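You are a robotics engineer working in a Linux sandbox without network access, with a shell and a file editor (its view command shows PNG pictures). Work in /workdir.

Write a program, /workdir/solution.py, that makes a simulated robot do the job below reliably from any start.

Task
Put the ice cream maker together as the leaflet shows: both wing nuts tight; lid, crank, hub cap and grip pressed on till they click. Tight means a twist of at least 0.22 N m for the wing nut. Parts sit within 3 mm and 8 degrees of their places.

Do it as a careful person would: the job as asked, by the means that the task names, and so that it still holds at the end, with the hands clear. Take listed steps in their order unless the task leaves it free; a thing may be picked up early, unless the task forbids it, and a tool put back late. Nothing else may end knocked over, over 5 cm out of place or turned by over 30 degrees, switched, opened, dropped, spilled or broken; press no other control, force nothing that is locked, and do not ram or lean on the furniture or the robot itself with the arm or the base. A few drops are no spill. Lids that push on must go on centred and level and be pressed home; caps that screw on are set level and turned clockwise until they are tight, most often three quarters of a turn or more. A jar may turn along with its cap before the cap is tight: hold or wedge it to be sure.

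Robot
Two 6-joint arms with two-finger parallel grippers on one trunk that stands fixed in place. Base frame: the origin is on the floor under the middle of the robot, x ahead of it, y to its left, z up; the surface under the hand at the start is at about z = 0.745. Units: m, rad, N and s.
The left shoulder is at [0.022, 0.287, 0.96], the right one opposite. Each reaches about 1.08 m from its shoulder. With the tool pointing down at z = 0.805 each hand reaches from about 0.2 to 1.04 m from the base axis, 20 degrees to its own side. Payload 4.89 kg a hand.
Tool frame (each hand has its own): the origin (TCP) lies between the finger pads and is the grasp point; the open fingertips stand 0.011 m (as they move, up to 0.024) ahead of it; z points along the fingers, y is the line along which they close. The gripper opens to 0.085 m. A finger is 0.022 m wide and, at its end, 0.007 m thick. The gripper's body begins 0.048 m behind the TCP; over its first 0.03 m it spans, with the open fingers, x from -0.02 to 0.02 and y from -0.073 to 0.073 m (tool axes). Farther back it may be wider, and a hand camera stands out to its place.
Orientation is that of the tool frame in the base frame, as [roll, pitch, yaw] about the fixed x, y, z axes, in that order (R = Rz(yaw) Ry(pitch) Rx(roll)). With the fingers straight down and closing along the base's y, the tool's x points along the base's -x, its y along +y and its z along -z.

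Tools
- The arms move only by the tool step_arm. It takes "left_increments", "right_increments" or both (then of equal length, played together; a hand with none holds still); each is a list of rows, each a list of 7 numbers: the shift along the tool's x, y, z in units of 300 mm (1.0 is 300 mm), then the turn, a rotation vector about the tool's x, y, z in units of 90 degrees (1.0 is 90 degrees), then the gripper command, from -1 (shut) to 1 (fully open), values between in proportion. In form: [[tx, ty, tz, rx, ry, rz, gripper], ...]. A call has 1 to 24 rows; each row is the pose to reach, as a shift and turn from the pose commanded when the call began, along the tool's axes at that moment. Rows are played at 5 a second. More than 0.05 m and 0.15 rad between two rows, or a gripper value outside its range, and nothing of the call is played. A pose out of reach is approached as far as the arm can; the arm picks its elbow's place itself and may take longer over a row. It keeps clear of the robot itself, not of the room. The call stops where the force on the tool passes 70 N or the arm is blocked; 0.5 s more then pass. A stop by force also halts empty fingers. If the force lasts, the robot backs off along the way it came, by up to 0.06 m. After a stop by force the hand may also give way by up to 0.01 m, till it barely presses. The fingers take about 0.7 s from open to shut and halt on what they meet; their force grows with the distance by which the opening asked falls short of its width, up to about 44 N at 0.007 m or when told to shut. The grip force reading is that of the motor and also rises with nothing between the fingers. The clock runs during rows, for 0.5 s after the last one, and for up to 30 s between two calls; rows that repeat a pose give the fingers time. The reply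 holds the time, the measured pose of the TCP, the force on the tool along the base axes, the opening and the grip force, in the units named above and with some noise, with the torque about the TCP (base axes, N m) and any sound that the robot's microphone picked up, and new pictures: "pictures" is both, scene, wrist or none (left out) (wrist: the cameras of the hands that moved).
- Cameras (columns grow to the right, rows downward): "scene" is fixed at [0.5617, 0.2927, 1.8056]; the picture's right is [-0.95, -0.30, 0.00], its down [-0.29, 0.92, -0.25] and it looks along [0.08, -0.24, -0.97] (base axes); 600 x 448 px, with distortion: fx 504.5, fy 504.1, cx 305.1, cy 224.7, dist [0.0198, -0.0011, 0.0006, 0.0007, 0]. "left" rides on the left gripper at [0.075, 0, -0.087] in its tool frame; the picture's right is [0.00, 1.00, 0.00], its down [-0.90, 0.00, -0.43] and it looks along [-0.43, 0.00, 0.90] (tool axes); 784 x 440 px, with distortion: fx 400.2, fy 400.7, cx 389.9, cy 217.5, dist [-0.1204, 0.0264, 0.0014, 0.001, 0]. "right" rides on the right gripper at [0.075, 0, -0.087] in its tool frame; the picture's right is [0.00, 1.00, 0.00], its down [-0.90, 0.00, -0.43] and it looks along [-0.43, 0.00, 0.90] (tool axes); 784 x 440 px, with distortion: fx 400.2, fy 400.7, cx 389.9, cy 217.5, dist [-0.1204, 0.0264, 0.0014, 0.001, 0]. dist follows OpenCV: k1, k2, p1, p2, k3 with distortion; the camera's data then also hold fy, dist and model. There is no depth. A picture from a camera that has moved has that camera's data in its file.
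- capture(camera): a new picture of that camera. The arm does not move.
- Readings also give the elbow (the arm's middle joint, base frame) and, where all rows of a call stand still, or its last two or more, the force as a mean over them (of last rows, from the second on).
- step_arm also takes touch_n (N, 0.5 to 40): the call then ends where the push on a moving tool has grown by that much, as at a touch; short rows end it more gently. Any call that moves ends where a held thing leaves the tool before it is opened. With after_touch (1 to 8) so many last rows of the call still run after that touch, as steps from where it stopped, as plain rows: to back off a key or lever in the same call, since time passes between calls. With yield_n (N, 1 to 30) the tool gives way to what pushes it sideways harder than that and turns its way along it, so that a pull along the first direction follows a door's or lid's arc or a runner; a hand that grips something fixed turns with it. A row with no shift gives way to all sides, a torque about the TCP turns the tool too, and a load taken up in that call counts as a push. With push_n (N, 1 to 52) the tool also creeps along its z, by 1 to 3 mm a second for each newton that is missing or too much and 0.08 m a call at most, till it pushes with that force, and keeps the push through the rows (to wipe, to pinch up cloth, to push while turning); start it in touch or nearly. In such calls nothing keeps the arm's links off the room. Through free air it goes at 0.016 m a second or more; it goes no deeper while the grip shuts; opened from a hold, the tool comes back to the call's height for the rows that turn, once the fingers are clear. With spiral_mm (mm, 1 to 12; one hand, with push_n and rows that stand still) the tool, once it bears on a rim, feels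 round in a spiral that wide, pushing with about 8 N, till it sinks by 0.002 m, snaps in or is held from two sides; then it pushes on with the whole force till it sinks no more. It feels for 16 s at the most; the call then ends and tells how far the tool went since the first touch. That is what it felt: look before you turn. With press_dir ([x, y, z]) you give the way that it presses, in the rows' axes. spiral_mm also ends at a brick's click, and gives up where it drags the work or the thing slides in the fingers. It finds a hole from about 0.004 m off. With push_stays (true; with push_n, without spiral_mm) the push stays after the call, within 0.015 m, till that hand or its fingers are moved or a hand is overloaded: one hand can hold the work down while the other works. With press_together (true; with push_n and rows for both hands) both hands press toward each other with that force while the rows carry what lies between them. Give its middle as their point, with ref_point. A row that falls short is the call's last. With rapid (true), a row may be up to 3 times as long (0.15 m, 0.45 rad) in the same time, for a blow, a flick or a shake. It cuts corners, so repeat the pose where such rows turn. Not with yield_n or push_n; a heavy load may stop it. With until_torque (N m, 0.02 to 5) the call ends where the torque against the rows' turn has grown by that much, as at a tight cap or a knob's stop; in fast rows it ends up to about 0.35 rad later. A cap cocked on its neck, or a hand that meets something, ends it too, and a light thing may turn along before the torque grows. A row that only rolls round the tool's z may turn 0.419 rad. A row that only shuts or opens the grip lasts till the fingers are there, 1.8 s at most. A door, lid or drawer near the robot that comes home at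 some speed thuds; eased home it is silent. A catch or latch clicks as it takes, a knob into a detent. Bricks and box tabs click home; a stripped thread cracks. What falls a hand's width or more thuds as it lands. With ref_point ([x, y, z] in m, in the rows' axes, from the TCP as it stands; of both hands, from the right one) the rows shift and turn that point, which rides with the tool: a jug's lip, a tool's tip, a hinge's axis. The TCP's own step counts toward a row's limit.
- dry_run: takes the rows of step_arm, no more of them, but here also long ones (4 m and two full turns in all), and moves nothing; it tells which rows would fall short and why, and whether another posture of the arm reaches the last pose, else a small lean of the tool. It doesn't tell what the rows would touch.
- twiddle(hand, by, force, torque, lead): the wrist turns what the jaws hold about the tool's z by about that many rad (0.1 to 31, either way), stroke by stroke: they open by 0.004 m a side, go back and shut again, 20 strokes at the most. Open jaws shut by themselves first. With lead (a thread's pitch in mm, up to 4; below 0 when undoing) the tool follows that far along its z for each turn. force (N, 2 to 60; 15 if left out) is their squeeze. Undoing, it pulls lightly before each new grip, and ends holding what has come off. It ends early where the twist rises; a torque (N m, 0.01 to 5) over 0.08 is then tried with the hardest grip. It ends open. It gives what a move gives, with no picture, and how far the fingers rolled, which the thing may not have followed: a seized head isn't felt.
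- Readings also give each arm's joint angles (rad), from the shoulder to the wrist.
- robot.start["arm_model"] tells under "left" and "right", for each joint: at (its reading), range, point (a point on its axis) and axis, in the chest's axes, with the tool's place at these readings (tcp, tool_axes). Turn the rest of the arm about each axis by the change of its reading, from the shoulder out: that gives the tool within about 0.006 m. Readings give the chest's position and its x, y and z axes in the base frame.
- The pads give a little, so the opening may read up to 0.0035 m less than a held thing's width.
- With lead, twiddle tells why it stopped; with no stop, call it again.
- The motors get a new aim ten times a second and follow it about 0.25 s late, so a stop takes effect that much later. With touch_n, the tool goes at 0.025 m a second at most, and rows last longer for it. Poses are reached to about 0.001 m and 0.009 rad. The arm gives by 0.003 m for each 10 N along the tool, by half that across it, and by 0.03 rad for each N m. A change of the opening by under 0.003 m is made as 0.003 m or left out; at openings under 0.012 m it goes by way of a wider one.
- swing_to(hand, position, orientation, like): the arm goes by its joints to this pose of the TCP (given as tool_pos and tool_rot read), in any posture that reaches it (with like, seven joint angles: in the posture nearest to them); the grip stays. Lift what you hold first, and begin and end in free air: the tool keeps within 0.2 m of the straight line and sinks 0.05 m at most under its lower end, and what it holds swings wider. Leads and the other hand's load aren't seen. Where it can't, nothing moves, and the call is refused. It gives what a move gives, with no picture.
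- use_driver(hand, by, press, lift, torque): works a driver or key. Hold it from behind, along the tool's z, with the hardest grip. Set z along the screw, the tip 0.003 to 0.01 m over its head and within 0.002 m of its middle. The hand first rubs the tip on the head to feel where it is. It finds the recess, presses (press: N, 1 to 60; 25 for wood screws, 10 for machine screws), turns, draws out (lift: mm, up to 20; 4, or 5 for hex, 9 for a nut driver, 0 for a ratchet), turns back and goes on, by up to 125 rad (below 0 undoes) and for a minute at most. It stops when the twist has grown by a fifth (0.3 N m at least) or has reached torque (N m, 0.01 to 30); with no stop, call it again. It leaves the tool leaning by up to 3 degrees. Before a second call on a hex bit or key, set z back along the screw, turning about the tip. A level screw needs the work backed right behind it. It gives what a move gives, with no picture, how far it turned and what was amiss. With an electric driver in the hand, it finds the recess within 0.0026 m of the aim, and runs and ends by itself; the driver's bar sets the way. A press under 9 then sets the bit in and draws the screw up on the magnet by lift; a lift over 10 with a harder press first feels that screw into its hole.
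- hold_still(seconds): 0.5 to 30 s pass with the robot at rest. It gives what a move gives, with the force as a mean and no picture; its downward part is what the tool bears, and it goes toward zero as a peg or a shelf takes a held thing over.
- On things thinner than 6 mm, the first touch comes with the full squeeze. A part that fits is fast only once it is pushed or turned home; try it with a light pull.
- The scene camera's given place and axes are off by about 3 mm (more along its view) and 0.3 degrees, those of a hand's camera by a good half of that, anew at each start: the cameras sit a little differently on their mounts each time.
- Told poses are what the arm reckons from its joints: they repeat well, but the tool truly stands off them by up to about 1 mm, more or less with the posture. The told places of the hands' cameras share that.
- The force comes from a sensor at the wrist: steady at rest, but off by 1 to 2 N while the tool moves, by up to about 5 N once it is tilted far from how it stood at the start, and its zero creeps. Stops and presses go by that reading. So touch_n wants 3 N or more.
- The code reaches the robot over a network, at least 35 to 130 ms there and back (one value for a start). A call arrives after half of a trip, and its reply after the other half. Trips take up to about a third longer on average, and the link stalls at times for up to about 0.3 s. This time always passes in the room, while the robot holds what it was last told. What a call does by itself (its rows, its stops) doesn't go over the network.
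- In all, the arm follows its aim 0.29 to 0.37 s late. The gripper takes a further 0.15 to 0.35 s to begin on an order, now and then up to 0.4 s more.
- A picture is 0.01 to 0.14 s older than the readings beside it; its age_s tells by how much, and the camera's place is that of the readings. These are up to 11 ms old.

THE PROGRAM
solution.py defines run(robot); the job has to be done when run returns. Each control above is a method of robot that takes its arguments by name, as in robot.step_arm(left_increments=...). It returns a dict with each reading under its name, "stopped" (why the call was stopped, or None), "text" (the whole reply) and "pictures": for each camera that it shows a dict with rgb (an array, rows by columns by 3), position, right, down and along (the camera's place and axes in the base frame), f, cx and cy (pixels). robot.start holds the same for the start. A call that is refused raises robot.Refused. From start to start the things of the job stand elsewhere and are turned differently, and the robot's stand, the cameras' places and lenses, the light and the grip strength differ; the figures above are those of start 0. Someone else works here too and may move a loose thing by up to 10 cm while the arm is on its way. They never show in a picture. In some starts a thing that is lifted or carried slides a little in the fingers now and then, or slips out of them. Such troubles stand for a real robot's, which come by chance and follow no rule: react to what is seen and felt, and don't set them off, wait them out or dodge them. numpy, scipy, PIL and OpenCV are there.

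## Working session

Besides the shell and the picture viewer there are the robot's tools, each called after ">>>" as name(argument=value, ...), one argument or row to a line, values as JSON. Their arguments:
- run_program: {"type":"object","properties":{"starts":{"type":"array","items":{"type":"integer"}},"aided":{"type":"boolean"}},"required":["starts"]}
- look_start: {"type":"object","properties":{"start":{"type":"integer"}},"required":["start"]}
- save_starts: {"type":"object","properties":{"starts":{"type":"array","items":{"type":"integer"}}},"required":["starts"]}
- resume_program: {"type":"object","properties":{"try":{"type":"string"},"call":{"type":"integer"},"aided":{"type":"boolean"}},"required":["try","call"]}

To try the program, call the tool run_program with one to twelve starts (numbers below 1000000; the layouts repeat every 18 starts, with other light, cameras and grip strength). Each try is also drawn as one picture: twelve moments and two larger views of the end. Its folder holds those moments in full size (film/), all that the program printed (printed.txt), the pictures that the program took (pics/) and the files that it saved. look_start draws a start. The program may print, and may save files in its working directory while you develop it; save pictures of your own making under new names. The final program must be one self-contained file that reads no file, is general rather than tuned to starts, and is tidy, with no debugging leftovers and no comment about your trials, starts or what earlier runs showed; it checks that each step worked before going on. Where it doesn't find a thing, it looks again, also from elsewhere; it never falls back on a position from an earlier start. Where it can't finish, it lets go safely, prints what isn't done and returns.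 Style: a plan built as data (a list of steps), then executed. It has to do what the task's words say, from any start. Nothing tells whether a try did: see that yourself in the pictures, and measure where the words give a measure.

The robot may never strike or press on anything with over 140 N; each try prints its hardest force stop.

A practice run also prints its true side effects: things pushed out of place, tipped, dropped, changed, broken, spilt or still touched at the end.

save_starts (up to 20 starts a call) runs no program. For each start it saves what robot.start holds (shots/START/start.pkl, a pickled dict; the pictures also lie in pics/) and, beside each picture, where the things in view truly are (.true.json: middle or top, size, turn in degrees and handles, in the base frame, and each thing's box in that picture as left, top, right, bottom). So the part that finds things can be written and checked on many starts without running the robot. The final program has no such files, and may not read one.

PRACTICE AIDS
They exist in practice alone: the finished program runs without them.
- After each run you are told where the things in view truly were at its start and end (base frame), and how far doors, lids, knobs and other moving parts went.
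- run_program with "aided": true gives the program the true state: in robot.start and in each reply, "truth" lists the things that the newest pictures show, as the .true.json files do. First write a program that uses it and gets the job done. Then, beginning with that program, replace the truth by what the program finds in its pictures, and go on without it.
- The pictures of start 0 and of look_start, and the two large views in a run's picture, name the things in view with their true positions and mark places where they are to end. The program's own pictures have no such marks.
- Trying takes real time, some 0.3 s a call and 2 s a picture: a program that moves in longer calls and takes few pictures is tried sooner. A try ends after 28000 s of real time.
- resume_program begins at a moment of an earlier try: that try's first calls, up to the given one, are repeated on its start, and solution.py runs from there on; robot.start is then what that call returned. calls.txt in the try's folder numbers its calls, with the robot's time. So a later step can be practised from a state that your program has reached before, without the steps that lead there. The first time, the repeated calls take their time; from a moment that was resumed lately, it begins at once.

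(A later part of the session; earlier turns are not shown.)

>>> run_program(
  starts=[36,37,38,39,40,41,42,43,44],
  aided=true,
)

```text
start 36: the program ran to its end; ended at 33 s after 28 calls; force stops 0; side effects: none; picture: runs/014_start36/film.png
truly, at the start (base frame, m): ice cream maker tub middle [0.7, 0.015, 0.826], turned 178.0 degrees; cream can middle [0.854, 0.365, 0.807], turned 26.0 degrees; dasher middle [0.78, 0.175, 0.841], turned 124.0 degrees; freezer bridge middle [0.816, -0.248, 0.766], turned 168.0 degrees; shaft bushing middle [0.638, 0.221, 0.765], turned -131.0 degrees; cream can lid middle [0.639, 0.345, 0.767], turned 5.0 degrees; wing nut middle [0.753, -0.146, 0.765], turned -55.0 degrees; wing nut middle [0.592, -0.146, 0.765], turned 120.0 degrees; freezer crank middle [0.574, -0.219, 0.763], turned -14.0 degrees; hub cap middle [0.589, -0.352, 0.764], turned -22.0 degrees; crank grip middle [0.653, -0.323, 0.768], turned -130.0 degrees; first ice cream maker parts board middle [0.741, 0.28, 0.756], turned -90.0 degrees; second ice cream maker parts board middle [0.716, -0.275, 0.759], turned -91.0 degrees
truly, at the end (base frame, m): ice cream maker tub middle [0.7, 0.015, 0.826], turned 178.0 degrees; cream can middle [0.854, 0.365, 0.807], turned 26.0 degrees; dasher middle [0.78, 0.175, 0.841], turned 124.0 degrees; freezer bridge middle [0.816, -0.248, 0.766], turned 168.0 degrees; shaft bushing middle [0.638, 0.221, 0.765], turned -131.0 degrees; cream can lid middle [0.639, 0.345, 0.767], turned 5.0 degrees; wing nut middle [0.753, -0.146, 0.765], turned -55.0 degrees; wing nut middle [0.592, -0.146, 0.765], turned 120.0 degrees; freezer crank middle [0.574, -0.219, 0.763], turned -14.0 degrees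; hub cap middle [0.589, -0.352, 0.764], turned -22.0 degrees; crank grip middle [0.653, -0.323, 0.768], turned -130.0 degrees

start 37: the program ran to its end; ended at 35 s after 28 calls; force stops 0; side effects: none; picture: runs/014_start37/film.png
truly, at the start (base frame, m): ice cream maker tub middle [0.72, 0.147, 0.826], turned -30.0 degrees; cream can middle [0.817, 0.509, 0.807], turned 69.0 degrees; dasher middle [0.886, 0.375, 0.841], turned -152.0 degrees; freezer bridge middle [0.87, -0.14, 0.769], turned -90.0 degrees; shaft bushing middle [0.711, 0.371, 0.765], turned -30.0 degrees; cream can lid middle [0.629, 0.569, 0.765], turned 26.0 degrees; wing nut middle [0.751, -0.019, 0.765], turned 168.0 degrees; wing nut middle [0.748, -0.112, 0.765], turned -177.0 degrees; freezer crank middle [0.69, -0.088, 0.777], turned -90.0 degrees; hub cap middle [0.726, -0.166, 0.764], turned 85.0 degrees; crank grip middle [0.736, -0.325, 0.758], turned -133.0 degrees; second ice cream maker parts board middle [0.77, -0.14, 0.759], turned -90.0 degrees; first ice cream maker parts board middle [0.767, 0.459, 0.756], turned -95.0 degrees
truly, at the end (base frame, m): ice cream maker tub middle [0.72, 0.147, 0.826], turned -30.0 degrees; cream can middle [0.817, 0.509, 0.807], turned 69.0 degrees; dasher middle [0.886, 0.375, 0.841], turned -152.0 degrees; freezer bridge middle [0.87, -0.14, 0.769], turned -90.0 degrees; shaft bushing middle [0.711, 0.371, 0.765], turned -30.0 degrees; cream can lid middle [0.629, 0.569, 0.765], turned 26.0 degrees; wing nut middle [0.751, -0.019, 0.765], turned 168.0 degrees; wing nut middle [0.748, -0.112, 0.765], turned -177.0 degrees; freezer crank middle [0.69, -0.088, 0.777], turned -90.0 degrees; hub cap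 middle [0.726, -0.166, 0.764], turned 85.0 degrees; crank grip middle [0.736, -0.325, 0.758], turned -133.0 degrees; first ice cream maker parts board middle [0.767, 0.459, 0.756], turned -95.0 degrees

start 38: the program ran to its end; ended at 32 s after 28 calls; force stops 0; side effects: none; picture: runs/014_start38/film.png
truly, at the start (base frame, m): ice cream maker tub middle [0.767, 0.004, 0.826], turned -111.0 degrees; cream can middle [0.755, 0.349, 0.807], turned 38.0 degrees; dasher middle [0.815, 0.226, 0.841], turned 68.0 degrees; freezer bridge middle [0.845, -0.292, 0.769], turned -92.0 degrees; shaft bushing middle [0.694, 0.202, 0.765], turned -80.0 degrees; cream can lid middle [0.626, 0.359, 0.766], turned -47.0 degrees; wing nut middle [0.73, -0.164, 0.765], turned 167.0 degrees; wing nut middle [0.681, -0.185, 0.765], turned -104.0 degrees; freezer crank middle [0.594, -0.227, 0.762], turned -40.0 degrees; hub cap middle [0.691, -0.435, 0.758], turned -55.0 degrees; crank grip middle [0.662, -0.312, 0.768], turned 79.0 degrees; first ice cream maker parts board middle [0.77, 0.29, 0.756], turned -90.0 degrees
truly, at the end (base frame, m): ice cream maker tub middle [0.767, 0.004, 0.826], turned -111.0 degrees; cream can middle [0.755, 0.349, 0.807], turned 38.0 degrees; dasher middle [0.815, 0.226, 0.841], turned 68.0 degrees; freezer bridge middle [0.845, -0.292, 0.769], turned -92.0 degrees; shaft bushing middle [0.694, 0.202, 0.765], turned -80.0 degrees; cream can lid middle [0.626, 0.359, 0.766], turned -47.0 degrees; wing nut middle [0.73, -0.164, 0.765], turned 167.0 degrees; wing nut middle [0.681, -0.185, 0.765], turned -104.0 degrees; freezer crank middle [0.594, -0.227, 0.762], turned -40.0 degrees; hub cap middle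 [0.691, -0.435, 0.758], turned -55.0 degrees; crank grip middle [0.662, -0.312, 0.768], turned 79.0 degrees

start 39: the program ran to its end; ended at 31 s after 28 calls; force stops 0; side effects: none; picture: runs/014_start39/film.png
truly, at the start (base frame, m): ice cream maker tub middle [0.69, -0.05, 0.826], turned -90.0 degrees; cream can middle [0.687, 0.374, 0.805], turned -8.0 degrees; dasher middle [0.803, 0.122, 0.841], turned -126.0 degrees; freezer bridge middle [0.776, -0.331, 0.767], turned -107.0 degrees; shaft bushing middle [0.555, 0.104, 0.765], turned -29.0 degrees; cream can lid middle [0.578, 0.317, 0.767], turned 97.0 degrees; wing nut middle [0.557, -0.323, 0.765], turned -175.0 degrees; wing nut middle [0.603, -0.353, 0.765], turned -84.0 degrees; freezer crank middle [0.555, -0.211, 0.764], turned -96.0 degrees; hub cap middle [0.653, -0.47, 0.764], turned -77.0 degrees; crank grip middle [0.555, -0.382, 0.768], turned 169.0 degrees; first ice cream maker parts board middle [0.665, 0.22, 0.756], turned -89.0 degrees; second ice cream maker parts board middle [0.644, -0.338, 0.759], turned -92.0 degrees
truly, at the end (base frame, m): ice cream maker tub middle [0.69, -0.05, 0.826], turned -90.0 degrees; cream can middle [0.687, 0.374, 0.805], turned -8.0 degrees; dasher middle [0.803, 0.122, 0.841], turned -126.0 degrees; freezer bridge middle [0.776, -0.331, 0.767], turned -107.0 degrees; shaft bushing middle [0.555, 0.104, 0.765], turned -29.0 degrees; cream can lid middle [0.578, 0.317, 0.767], turned 97.0 degrees; wing nut middle [0.557, -0.323, 0.765], turned -175.0 degrees; wing nut middle [0.603, -0.353, 0.765], turned -84.0 degrees; freezer crank middle [0.555, -0.211, 0.764], turned -96.0 degrees; hub cap middle [0.653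, -0.47, 0.764], turned -77.0 degrees; crank grip middle [0.555, -0.382, 0.768], turned 169.0 degrees; second ice cream maker parts board middle [0.644, -0.338, 0.759], turned -92.0 degrees

start 40: the program ran to its end; ended at 34 s after 28 calls; force stops 0; side effects: none; picture: runs/014_start40/film.png
truly, at the start (base frame, m): ice cream maker tub middle [0.773, 0.012, 0.826], turned -93.0 degrees; cream can middle [0.914, 0.266, 0.807], turned 19.0 degrees; dasher middle [0.651, 0.225, 0.841], turned -179.0 degrees; freezer bridge middle [0.87, -0.29, 0.769], turned -90.0 degrees; shaft bushing middle [0.828, 0.227, 0.765], turned -11.0 degrees; cream can lid middle [0.637, 0.43, 0.763], turned -179.0 degrees; wing nut middle [0.631, -0.255, 0.765], turned 60.0 degrees; wing nut middle [0.653, -0.138, 0.754], turned -168.0 degrees; freezer crank middle [0.69, -0.238, 0.777], turned -90.0 degrees; hub cap middle [0.811, -0.458, 0.754], turned -53.0 degrees; crank grip middle [0.818, -0.403, 0.768], turned -176.0 degrees; first ice cream maker parts board middle [0.778, 0.305, 0.756], turned -89.0 degrees; second ice cream maker parts board middle [0.77, -0.29, 0.759], turned -90.0 degrees
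truly, at the end (base frame, m): ice cream maker tub middle [0.773, 0.012, 0.826], turned -93.0 degrees; cream can middle [0.914, 0.266, 0.807], turned 19.0 degrees; dasher middle [0.651, 0.225, 0.841], turned -179.0 degrees; freezer bridge middle [0.87, -0.29, 0.769], turned -90.0 degrees; shaft bushing middle [0.828, 0.227, 0.765], turned -11.0 degrees; cream can lid middle [0.637, 0.43, 0.763], turned -179.0 degrees; wing nut middle [0.631, -0.255, 0.765], turned 60.0 degrees; wing nut middle [0.653, -0.138, 0.754], turned -168.0 degrees; freezer crank middle [0.69, -0.238, 0.777], turned -90.0 degrees; hub cap middle [0.811, -0.458, 0.754], turned -53.0 degrees; crank grip middle [0.818, -0.403, 0.768], turned -176.0 degrees

start 41: the program ran to its end; ended at 34 s after 28 calls; force stops 0; side effects: none; picture: runs/014_start41/film.png
truly, at the start (base frame, m): ice cream maker tub middle [0.697, 0.095, 0.826], turned 170.0 degrees; cream can middle [0.784, 0.5, 0.807], turned -4.0 degrees; dasher middle [0.789, 0.321, 0.841], turned 44.0 degrees; freezer bridge middle [0.82, -0.19, 0.769], turned -90.0 degrees; shaft bushing middle [0.664, 0.354, 0.765], turned -113.0 degrees; cream can lid middle [0.628, 0.529, 0.767], turned 21.0 degrees; wing nut middle [0.701, -0.138, 0.765], turned 171.0 degrees; wing nut middle [0.776, -0.061, 0.765], turned -85.0 degrees; freezer crank middle [0.64, -0.138, 0.777], turned -90.0 degrees; hub cap middle [0.59, -0.284, 0.764], turned -2.0 degrees; crank grip middle [0.77, -0.383, 0.758], turned 136.0 degrees; second ice cream maker parts board middle [0.72, -0.19, 0.759], turned -90.0 degrees
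truly, at the end (base frame, m): ice cream maker tub middle [0.697, 0.095, 0.826], turned 170.0 degrees; cream can middle [0.784, 0.5, 0.807], turned -4.0 degrees; dasher middle [0.789, 0.321, 0.841], turned 44.0 degrees; freezer bridge middle [0.82, -0.19, 0.769], turned -90.0 degrees; shaft bushing middle [0.664, 0.354, 0.765], turned -113.0 degrees; cream can lid middle [0.628, 0.529, 0.767], turned 21.0 degrees; wing nut middle [0.701, -0.138, 0.765], turned 171.0 degrees; wing nut middle [0.776, -0.061, 0.765], turned -85.0 degrees; freezer crank middle [0.64, -0.138, 0.777], turned -90.0 degrees; hub cap middle [0.59, -0.284, 0.764], turned -2.0 degrees; crank grip middle [0.77, -0.383, 0.758], turned 136.0 degrees; first ice cream maker parts board middle [0.696, 0.411, 0.756], turned -90.0 degrees

start 42: the program ran to its end; ended at 32 s after 28 calls; force stops 0; side effects: none; picture: runs/014_start42/film.png
truly, at the start (base frame, m): ice cream maker tub middle [0.654, -0.021, 0.826], turned -82.0 degrees; cream can middle [0.794, 0.407, 0.807], turned -18.0 degrees; dasher middle [0.604, 0.155, 0.841], turned 20.0 degrees; freezer bridge middle [0.854, -0.286, 0.765], turned 122.0 degrees; shaft bushing middle [0.658, 0.231, 0.765], turned -85.0 degrees; cream can lid middle [0.656, 0.325, 0.767], turned 75.0 degrees; wing nut middle [0.792, -0.124, 0.753], turned -169.0 degrees; wing nut middle [0.689, -0.247, 0.765], turned 65.0 degrees; freezer crank middle [0.64, -0.238, 0.777], turned -90.0 degrees; hub cap middle [0.748, -0.345, 0.764], turned -24.0 degrees; crank grip middle [0.775, -0.433, 0.763], turned -134.0 degrees; second ice cream maker parts board middle [0.72, -0.29, 0.759], turned -90.0 degrees; first ice cream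 maker parts board middle [0.713, 0.295, 0.756], turned -85.0 degrees
truly, at the end (base frame, m): ice cream maker tub middle [0.654, -0.021, 0.826], turned -82.0 degrees; cream can middle [0.794, 0.407, 0.807], turned -18.0 degrees; dasher middle [0.604, 0.155, 0.841], turned 20.0 degrees; freezer bridge middle [0.854, -0.286, 0.765], turned 122.0 degrees; shaft bushing middle [0.658, 0.231, 0.765], turned -85.0 degrees; cream can lid middle [0.656, 0.325, 0.767], turned 75.0 degrees; wing nut middle [0.792, -0.124, 0.753], turned -169.0 degrees; wing nut middle [0.689, -0.247, 0.765], turned 65.0 degrees; freezer crank middle [0.64, -0.238, 0.777], turned -90.0 degrees; hub cap middle [0.748, -0.345, 0.764], turned -24.0 degrees; crank grip middle [0.775, -0.433, 0.763], turned -134.0 degrees

start 43: the program ran to its end; ended at 32 s after 28 calls; force stops 0; side effects: none; picture: runs/014_start43/film.png
truly, at the start (base frame, m): ice cream maker tub middle [0.72, -0.004, 0.826], turned 6.0 degrees; cream can middle [0.821, 0.309, 0.807], turned 70.0 degrees; dasher middle [0.735, 0.208, 0.841], turned -6.0 degrees; freezer bridge middle [0.837, -0.278, 0.769], turned -85.0 degrees; shaft bushing middle [0.622, 0.102, 0.755], turned 100.0 degrees; cream can lid middle [0.629, 0.294, 0.767], turned 45.0 degrees; wing nut middle [0.664, -0.185, 0.765], turned -24.0 degrees; wing nut middle [0.584, -0.272, 0.759], turned 24.0 degrees; freezer crank middle [0.574, -0.162, 0.757], turned -94.0 degrees; hub cap middle [0.778, -0.399, 0.764], turned -142.0 degrees; crank grip middle [0.724, -0.448, 0.758], turned 24.0 degrees; second ice cream maker parts board middle [0.738, -0.287, 0.759], turned -85.0 degrees; first ice cream maker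 parts board middle [0.704, 0.276, 0.756], turned -96.0 degrees
truly, at the end (base frame, m): ice cream maker tub middle [0.72, -0.004, 0.826], turned 6.0 degrees; cream can middle [0.821, 0.309, 0.807], turned 70.0 degrees; dasher middle [0.735, 0.208, 0.841], turned -6.0 degrees; freezer bridge middle [0.837, -0.278, 0.769], turned -85.0 degrees; shaft bushing middle [0.622, 0.102, 0.755], turned 100.0 degrees; cream can lid middle [0.629, 0.294, 0.767], turned 45.0 degrees; wing nut middle [0.664, -0.185, 0.765], turned -24.0 degrees; wing nut middle [0.584, -0.272, 0.759], turned 24.0 degrees; freezer crank middle [0.574, -0.162, 0.757], turned -94.0 degrees; hub cap middle [0.778, -0.399, 0.764], turned -142.0 degrees; crank grip middle [0.724, -0.448, 0.758], turned 24.0 degrees

start 44: the program ran to its end; ended at 33 s after 28 calls; force stops 0; side effects: none; picture: runs/014_start44/film.png
truly, at the start (base frame, m): ice cream maker tub middle [0.733, 0.045, 0.826], turned -88.0 degrees; cream can middle [0.75, 0.45, 0.807], turned -81.0 degrees; dasher middle [0.838, 0.276, 0.841], turned 90.0 degrees; freezer bridge middle [0.86, -0.18, 0.764], turned -53.0 degrees; shaft bushing middle [0.63, 0.279, 0.765], turned 3.0 degrees; cream can lid middle [0.594, 0.399, 0.767], turned -22.0 degrees; wing nut middle [0.636, -0.256, 0.765], turned 123.0 degrees; wing nut middle [0.699, -0.239, 0.765], turned 154.0 degrees; freezer crank middle [0.58, -0.156, 0.763], turned -25.0 degrees; hub cap middle [0.548, -0.326, 0.754], turned -93.0 degrees; crank grip middle [0.718, -0.425, 0.758], turned 53.0 degrees; second ice cream maker parts board middle [0.72, -0.24, 0.759], turned -90.0 degrees; first ice cream maker parts board middle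 [0.731, 0.374, 0.756], turned -77.0 degrees
truly, at the end (base frame, m): ice cream maker tub middle [0.733, 0.045, 0.826], turned -88.0 degrees; cream can middle [0.75, 0.45, 0.807], turned -81.0 degrees; dasher middle [0.838, 0.276, 0.841], turned 90.0 degrees; freezer bridge middle [0.86, -0.18, 0.764], turned -53.0 degrees; shaft bushing middle [0.63, 0.279, 0.765], turned 3.0 degrees; cream can lid middle [0.594, 0.399, 0.767], turned -22.0 degrees; wing nut middle [0.636, -0.256, 0.765], turned 123.0 degrees; wing nut middle [0.699, -0.239, 0.765], turned 154.0 degrees; freezer crank middle [0.58, -0.156, 0.763], turned -25.0 degrees; hub cap middle [0.548, -0.326, 0.754], turned -93.0 degrees; crank grip middle [0.718, -0.425, 0.758], turned 53.0 degrees; first ice cream maker parts board middle [0.731, 0.374, 0.756], turned -77.0 degrees
```

>>> run_program(
  starts=[45,46,47,48,49,50,51,52,53],
  aided=true,
)

```text
start 45: the program ran to its end; ended at 33 s after 28 calls; force stops 0; side effects: none; picture: runs/015_start45/film.png
truly, at the start (base frame, m): ice cream maker tub middle [0.74, 0.133, 0.826], turned 169.0 degrees; cream can middle [0.794, 0.467, 0.807], turned 33.0 degrees; dasher middle [1.042, 0.348, 0.764], turned -91.0 degrees; freezer bridge middle [0.926, -0.024, 0.756], turned 91.0 degrees; shaft bushing middle [0.753, 0.343, 0.765], turned 1.0 degrees; cream can lid middle [0.651, 0.496, 0.767], turned -166.0 degrees; wing nut middle [0.722, -0.009, 0.765], turned 3.0 degrees; wing nut middle [0.753, -0.129, 0.765], turned -93.0 degrees; freezer crank middle [0.632, -0.067, 0.763], turned -31.0 degrees; hub cap middle [0.745, -0.22, 0.764], turned 44.0 degrees; crank grip middle [0.854, -0.302, 0.758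], turned -83.0 degrees; second ice cream maker parts board middle [0.77, -0.14, 0.759], turned -90.0 degrees; first ice cream maker parts board middle [0.769, 0.409, 0.756], turned -87.0 degrees
truly, at the end (base frame, m): ice cream maker tub middle [0.74, 0.133, 0.826], turned 169.0 degrees; cream can middle [0.794, 0.467, 0.807], turned 33.0 degrees; dasher middle [1.042, 0.348, 0.764], turned -91.0 degrees; freezer bridge middle [0.926, -0.024, 0.756], turned 91.0 degrees; shaft bushing middle [0.753, 0.343, 0.765], turned 1.0 degrees; cream can lid middle [0.651, 0.496, 0.767], turned -166.0 degrees; wing nut middle [0.722, -0.009, 0.765], turned 3.0 degrees; wing nut middle [0.753, -0.129, 0.765], turned -93.0 degrees; freezer crank middle [0.632, -0.067, 0.763], turned -31.0 degrees; hub cap middle [0.745, -0.22, 0.764], turned 44.0 degrees; crank grip middle [0.854, -0.302, 0.758], turned -83.0 degrees; first ice cream maker parts board middle [0.769, 0.409, 0.756], turned -87.0 degrees

start 46: the program ran to its end; ended at 32 s after 28 calls; force stops 0; side effects: none; picture: runs/015_start46/film.png
truly, at the start (base frame, m): ice cream maker tub middle [0.611, -0.081, 0.826], turned 5.0 degrees; cream can middle [0.746, 0.296, 0.807], turned 89.0 degrees; dasher middle [0.679, 0.093, 0.841], turned 62.0 degrees; freezer bridge middle [0.72, -0.34, 0.769], turned -90.0 degrees; shaft bushing middle [0.584, 0.12, 0.765], turned 147.0 degrees; cream can lid middle [0.638, 0.229, 0.767], turned -152.0 degrees; wing nut middle [0.608, -0.282, 0.765], turned -159.0 degrees; wing nut middle [0.488, -0.359, 0.765], turned 49.0 degrees; freezer crank middle [0.54, -0.288, 0.777], turned -90.0 degrees; hub cap middle [0.635, -0.471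, 0.764], turned -111.0 degrees; crank grip middle [0.851, -0.423, 0.758], turned -16.0 degrees; first ice cream maker parts board middle [0.615, 0.206, 0.756], turned -88.0 degrees; second ice cream maker parts board middle [0.62, -0.34, 0.759], turned -90.0 degrees
truly, at the end (base frame, m): ice cream maker tub middle [0.611, -0.081, 0.826], turned 5.0 degrees; cream can middle [0.746, 0.296, 0.807], turned 89.0 degrees; dasher middle [0.679, 0.093, 0.841], turned 62.0 degrees; freezer bridge middle [0.72, -0.34, 0.769], turned -90.0 degrees; shaft bushing middle [0.584, 0.12, 0.765], turned 147.0 degrees; cream can lid middle [0.638, 0.229, 0.767], turned -152.0 degrees; wing nut middle [0.608, -0.282, 0.765], turned -159.0 degrees; wing nut middle [0.488, -0.359, 0.765], turned 49.0 degrees; freezer crank middle [0.54, -0.288, 0.777], turned -90.0 degrees; hub cap middle [0.635, -0.471, 0.764], turned -111.0 degrees; crank grip middle [0.851, -0.423, 0.758], turned -16.0 degrees; second ice cream maker parts board middle [0.62, -0.34, 0.759], turned -90.0 degrees

start 47: the program ran to its end; ended at 34 s after 28 calls; force stops 0; side effects: none; picture: runs/015_start47/film.png
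truly, at the start (base frame, m): ice cream maker tub middle [0.768, 0.031, 0.826], turned -98.0 degrees; cream can middle [0.898, 0.399, 0.807], turned -53.0 degrees; dasher middle [0.907, 0.266, 0.841], turned -144.0 degrees; freezer bridge middle [0.928, -0.219, 0.757], turned -84.0 degrees; shaft bushing middle [0.656, 0.223, 0.755], turned -113.0 degrees; cream can lid middle [0.715, 0.439, 0.767], turned -126.0 degrees; wing nut middle [0.784, -0.259, 0.765], turned -131.0 degrees; wing nut middle [0.754, -0.211, 0.765], turned -178.0 degrees; freezer crank middle [0.625, -0.116, 0.763], turned -97.0 degrees; hub cap middle [0.626, -0.387, 0.754], turned -147.0 degrees; crank grip middle [0.695, -0.353, 0.768], turned -5.0 degrees; second ice cream maker parts board middle [0.77, -0.24, 0.759], turned -90.0 degrees
truly, at the end (base frame, m): ice cream maker tub middle [0.768, 0.031, 0.826], turned -98.0 degrees; cream can middle [0.898, 0.399, 0.807], turned -53.0 degrees; dasher middle [0.907, 0.266, 0.841], turned -144.0 degrees; freezer bridge middle [0.928, -0.219, 0.757], turned -84.0 degrees; shaft bushing middle [0.656, 0.223, 0.755], turned -113.0 degrees; cream can lid middle [0.715, 0.439, 0.767], turned -126.0 degrees; wing nut middle [0.754, -0.211, 0.765], turned -178.0 degrees; freezer crank middle [0.625, -0.116, 0.763], turned -97.0 degrees; hub cap middle [0.626, -0.387, 0.754], turned -147.0 degrees; crank grip middle [0.695, -0.353, 0.768], turned -5.0 degrees

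start 48: the program ran to its end; ended at 33 s after 28 calls; force stops 0; side effects: none; picture: runs/015_start48/film.png
truly, at the start (base frame, m): ice cream maker tub middle [0.663, 0.098, 0.826], turned 113.0 degrees; cream can middle [0.74, 0.46, 0.807], turned -90.0 degrees; dasher middle [0.764, 0.298, 0.841], turned -139.0 degrees; freezer bridge middle [0.77, -0.19, 0.769], turned -90.0 degrees; shaft bushing middle [0.819, 0.46, 0.755], turned -69.0 degrees; cream can lid middle [0.623, 0.418, 0.767], turned 83.0 degrees; wing nut middle [0.662, -0.075, 0.765], turned -158.0 degrees; wing nut middle [0.645, -0.145, 0.765], turned 154.0 degrees; freezer crank middle [0.59, -0.138, 0.777], turned -90.0 degrees; hub cap middle [0.825, -0.234, 0.754], turned -64.0 degrees; crank grip middle [0.559, -0.253, 0.768], turned 37.0 degrees; second ice cream maker parts board middle [0.67, -0.19, 0.759], turned -90.0 degrees; first ice cream maker parts board middle [0.67, 0.39, 0.756], turned -90.0 degrees
truly, at the end (base frame, m): ice cream maker tub middle [0.663, 0.098, 0.826], turned 113.0 degrees; cream can middle [0.74, 0.46, 0.807], turned -90.0 degrees; dasher middle [0.764, 0.298, 0.841], turned -139.0 degrees; freezer bridge middle [0.77, -0.19, 0.769], turned -90.0 degrees; shaft bushing middle [0.819, 0.46, 0.755], turned -69.0 degrees; cream can lid middle [0.623, 0.418, 0.767], turned 83.0 degrees; wing nut middle [0.662, -0.075, 0.765], turned -158.0 degrees; wing nut middle [0.645, -0.145, 0.765], turned 154.0 degrees; freezer crank middle [0.59, -0.138, 0.777], turned -90.0 degrees; hub cap middle [0.825, -0.234, 0.754], turned -64.0 degrees; crank grip middle [0.559, -0.253, 0.768], turned 37.0 degrees; first ice cream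 maker parts board middle [0.67, 0.39, 0.756], turned -90.0 degrees

start 49: the program ran to its end; ended at 32 s after 28 calls; force stops 0; side effects: none; picture: runs/015_start49/film.png
truly, at the start (base frame, m): ice cream maker tub middle [0.712, -0.012, 0.826], turned 175.0 degrees; cream can middle [0.714, 0.382, 0.807], turned 92.0 degrees; dasher middle [0.765, 0.162, 0.841], turned -178.0 degrees; freezer bridge middle [0.886, -0.302, 0.751], turned -90.0 degrees; shaft bushing middle [0.846, 0.23, 0.755], turned 144.0 degrees; cream can lid middle [0.581, 0.338, 0.767], turned -120.0 degrees; wing nut middle [0.65, -0.145, 0.759], turned -113.0 degrees; wing nut middle [0.561, -0.213, 0.754], turned -128.0 degrees; freezer crank middle [0.64, -0.238, 0.777], turned -90.0 degrees; hub cap middle [0.774, -0.4, 0.764], turned 102.0 degrees; crank grip middle [0.716, -0.338, 0.768], turned 107.0 degrees; second ice cream maker parts board middle [0.72, -0.29, 0.759], turned -90.0 degrees; first ice cream maker parts board middle [0.691, 0.278, 0.756], turned -84.0 degrees
truly, at the end (base frame, m): ice cream maker tub middle [0.712, -0.012, 0.826], turned 175.0 degrees; cream can middle [0.714, 0.382, 0.807], turned 92.0 degrees; dasher middle [0.765, 0.162, 0.841], turned -178.0 degrees; freezer bridge middle [0.886, -0.302, 0.751], turned -90.0 degrees; shaft bushing middle [0.846, 0.23, 0.755], turned 144.0 degrees; cream can lid middle [0.581, 0.338, 0.767], turned -120.0 degrees; wing nut middle [0.65, -0.145, 0.759], turned -113.0 degrees; wing nut middle [0.561, -0.213, 0.754], turned -128.0 degrees; freezer crank middle [0.64, -0.238, 0.777], turned -90.0 degrees; hub cap middle [0.774, -0.4, 0.764], turned 102.0 degrees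; crank grip middle [0.716, -0.338, 0.768], turned 107.0 degrees

start 50: the program ran to its end; ended at 34 s after 28 calls; force stops 0; side effects: none; picture: runs/015_start50/film.png
truly, at the start (base frame, m): ice cream maker tub middle [0.649, -0.015, 0.826], turned -92.0 degrees; cream can middle [0.675, 0.349, 0.807], turned -88.0 degrees; dasher middle [0.742, 0.187, 0.841], turned -49.0 degrees; freezer bridge middle [0.815, -0.227, 0.765], turned -111.0 degrees; shaft bushing middle [0.546, 0.209, 0.765], turned 25.0 degrees; cream can lid middle [0.566, 0.386, 0.767], turned 166.0 degrees; wing nut middle [0.629, -0.241, 0.765], turned -21.0 degrees; wing nut middle [0.509, -0.16, 0.753], turned 78.0 degrees; freezer crank middle [0.529, -0.284, 0.762], turned 41.0 degrees; hub cap middle [0.638, -0.411, 0.764], turned 112.0 degrees; crank grip middle [0.643, -0.328, 0.768], turned 32.0 degrees; second ice cream maker parts board middle [0.673, -0.301, 0.759], turned -93.0 degrees; first ice cream maker parts board middle [0.678, 0.297, 0.756], turned -93.0 degrees
truly, at the end (base frame, m): ice cream maker tub middle [0.649, -0.015, 0.826], turned -92.0 degrees; cream can middle [0.675, 0.349, 0.807], turned -88.0 degrees; dasher middle [0.742, 0.187, 0.841], turned -49.0 degrees; freezer bridge middle [0.815, -0.227, 0.765], turned -111.0 degrees; shaft bushing middle [0.546, 0.209, 0.765], turned 25.0 degrees; cream can lid middle [0.566, 0.386, 0.767], turned 166.0 degrees; wing nut middle [0.629, -0.241, 0.765], turned -21.0 degrees; wing nut middle [0.509, -0.16, 0.753], turned 78.0 degrees; freezer crank middle [0.529, -0.284, 0.762], turned 41.0 degrees; hub cap middle [0.638, -0.411, 0.764], turned 112.0 degrees; crank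 grip middle [0.643, -0.328, 0.768], turned 32.0 degrees; second ice cream maker parts board middle [0.673, -0.301, 0.759], turned -93.0 degrees; first ice cream maker parts board middle [0.678, 0.297, 0.756], turned -93.0 degrees

start 51: the program ran to its end; ended at 32 s after 28 calls; force stops 0; side effects: none; picture: runs/015_start51/film.png
truly, at the start (base frame, m): ice cream maker tub middle [0.614, 0.085, 0.826], turned -95.0 degrees; cream can middle [0.709, 0.413, 0.807], turned 98.0 degrees; dasher middle [0.738, 0.304, 0.841], turned 58.0 degrees; freezer bridge middle [0.733, -0.155, 0.769], turned 78.0 degrees; shaft bushing middle [0.769, 0.506, 0.755], turned 95.0 degrees; cream can lid middle [0.505, 0.485, 0.767], turned -125.0 degrees; wing nut middle [0.626, -0.071, 0.765], turned -89.0 degrees; wing nut middle [0.567, -0.208, 0.765], turned 43.0 degrees; freezer crank middle [0.472, -0.157, 0.762], turned 46.0 degrees; hub cap middle [0.587, -0.304, 0.764], turned -25.0 degrees; crank grip middle [0.71, -0.344, 0.758], turned -75.0 degrees; second ice cream maker parts board middle [0.62, -0.19, 0.759], turned -90.0 degrees; first ice cream maker parts board middle [0.619, 0.426, 0.756], turned -91.0 degrees
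truly, at the end (base frame, m): ice cream maker tub middle [0.614, 0.085, 0.826], turned -95.0 degrees; cream can middle [0.709, 0.413, 0.807], turned 98.0 degrees; dasher middle [0.738, 0.304, 0.841], turned 58.0 degrees; freezer bridge middle [0.733, -0.155, 0.769], turned 78.0 degrees; shaft bushing middle [0.769, 0.506, 0.755], turned 95.0 degrees; cream can lid middle [0.505, 0.485, 0.767], turned -125.0 degrees; wing nut middle [0.626, -0.071, 0.765], turned -89.0 degrees; wing nut middle [0.567, -0.208, 0.765], turned 43.0 degrees; freezer crank middle [0.472, -0.157, 0.762], turned 46.0 degrees; hub cap middle [0.587, -0.304, 0.764], turned -25.0 degrees; crank grip middle [0.71, -0.344, 0.758], turned -75.0 degrees; first ice cream maker parts board middle [0.619, 0.426, 0.756], turned -91.0 degrees

start 52: the program ran to its end; ended at 32 s after 28 calls; force stops 0; side effects: none; picture: runs/015_start52/film.png
truly, at the start (base frame, m): ice cream maker tub middle [0.79, -0.05, 0.826], turned -90.0 degrees; cream can middle [0.759, 0.349, 0.807], turned 12.0 degrees; dasher middle [0.787, 0.129, 0.841], turned -121.0 degrees; freezer bridge middle [0.875, -0.317, 0.769], turned -86.0 degrees; shaft bushing middle [0.929, 0.365, 0.757], turned 61.0 degrees; cream can lid middle [0.634, 0.328, 0.767], turned -116.0 degrees; wing nut middle [0.782, -0.213, 0.765], turned -110.0 degrees; wing nut middle [0.624, -0.325, 0.759], turned -3.0 degrees; freezer crank middle [0.656, -0.208, 0.764], turned -100.0 degrees; hub cap middle [0.816, -0.497, 0.754], turned 131.0 degrees; crank grip middle [0.729, -0.355, 0.768], turned 104.0 degrees; second ice cream maker parts board middle [0.775, -0.325, 0.759], turned -86.0 degrees; first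 ice cream maker parts board middle [0.77, 0.24, 0.756], turned -90.0 degrees
truly, at the end (base frame, m): ice cream maker tub middle [0.79, -0.05, 0.826], turned -90.0 degrees; cream can middle [0.759, 0.349, 0.807], turned 12.0 degrees; dasher middle [0.787, 0.129, 0.841], turned -121.0 degrees; freezer bridge middle [0.875, -0.317, 0.769], turned -86.0 degrees; shaft bushing middle [0.929, 0.365, 0.757], turned 61.0 degrees; cream can lid middle [0.634, 0.328, 0.767], turned -116.0 degrees; wing nut middle [0.782, -0.213, 0.765], turned -110.0 degrees; wing nut middle [0.624, -0.325, 0.759], turned -3.0 degrees; freezer crank middle [0.656, -0.208, 0.764], turned -100.0 degrees; hub cap middle [0.816, -0.497, 0.754], turned 131.0 degrees; crank grip middle [0.729, -0.355, 0.768], turned 104.0 degrees

start 53: the program ran to its end; ended at 34 s after 28 calls; force stops 0; side effects: none; picture: runs/015_start53/film.png
truly, at the start (base frame, m): ice cream maker tub middle [0.767, 0.015, 0.826], turned -88.0 degrees; cream can middle [0.907, 0.334, 0.807], turned 98.0 degrees; dasher middle [0.778, 0.196, 0.841], turned -30.0 degrees; freezer bridge middle [0.851, -0.291, 0.769], turned -90.0 degrees; shaft bushing middle [0.67, 0.204, 0.765], turned 176.0 degrees; cream can lid middle [0.669, 0.359, 0.767], turned 50.0 degrees; wing nut middle [0.784, -0.143, 0.757], turned 121.0 degrees; wing nut middle [0.62, -0.216, 0.765], turned 53.0 degrees; freezer crank middle [0.671, -0.239, 0.777], turned -90.0 degrees; hub cap middle [0.934, -0.34, 0.754], turned 129.0 degrees; crank grip middle [0.755, -0.376, 0.768], turned 93.0 degrees; second ice cream maker parts board middle [0.751, -0.291, 0.759], turned -90.0 degrees; first ice cream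 maker parts board middle [0.778, 0.298, 0.756], turned -95.0 degrees
truly, at the end (base frame, m): ice cream maker tub middle [0.767, 0.015, 0.826], turned -88.0 degrees; cream can middle [0.907, 0.334, 0.807], turned 98.0 degrees; dasher middle [0.778, 0.196, 0.841], turned -30.0 degrees; freezer bridge middle [0.851, -0.291, 0.769], turned -90.0 degrees; shaft bushing middle [0.67, 0.204, 0.765], turned 176.0 degrees; cream can lid middle [0.669, 0.359, 0.767], turned 50.0 degrees; wing nut middle [0.784, -0.143, 0.757], turned 121.0 degrees; wing nut middle [0.62, -0.216, 0.765], turned 53.0 degrees; freezer crank middle [0.671, -0.239, 0.777], turned -90.0 degrees; hub cap middle [0.934, -0.34, 0.754], turned 129.0 degrees; crank grip middle [0.755, -0.376, 0.768], turned 93.0 degrees
```

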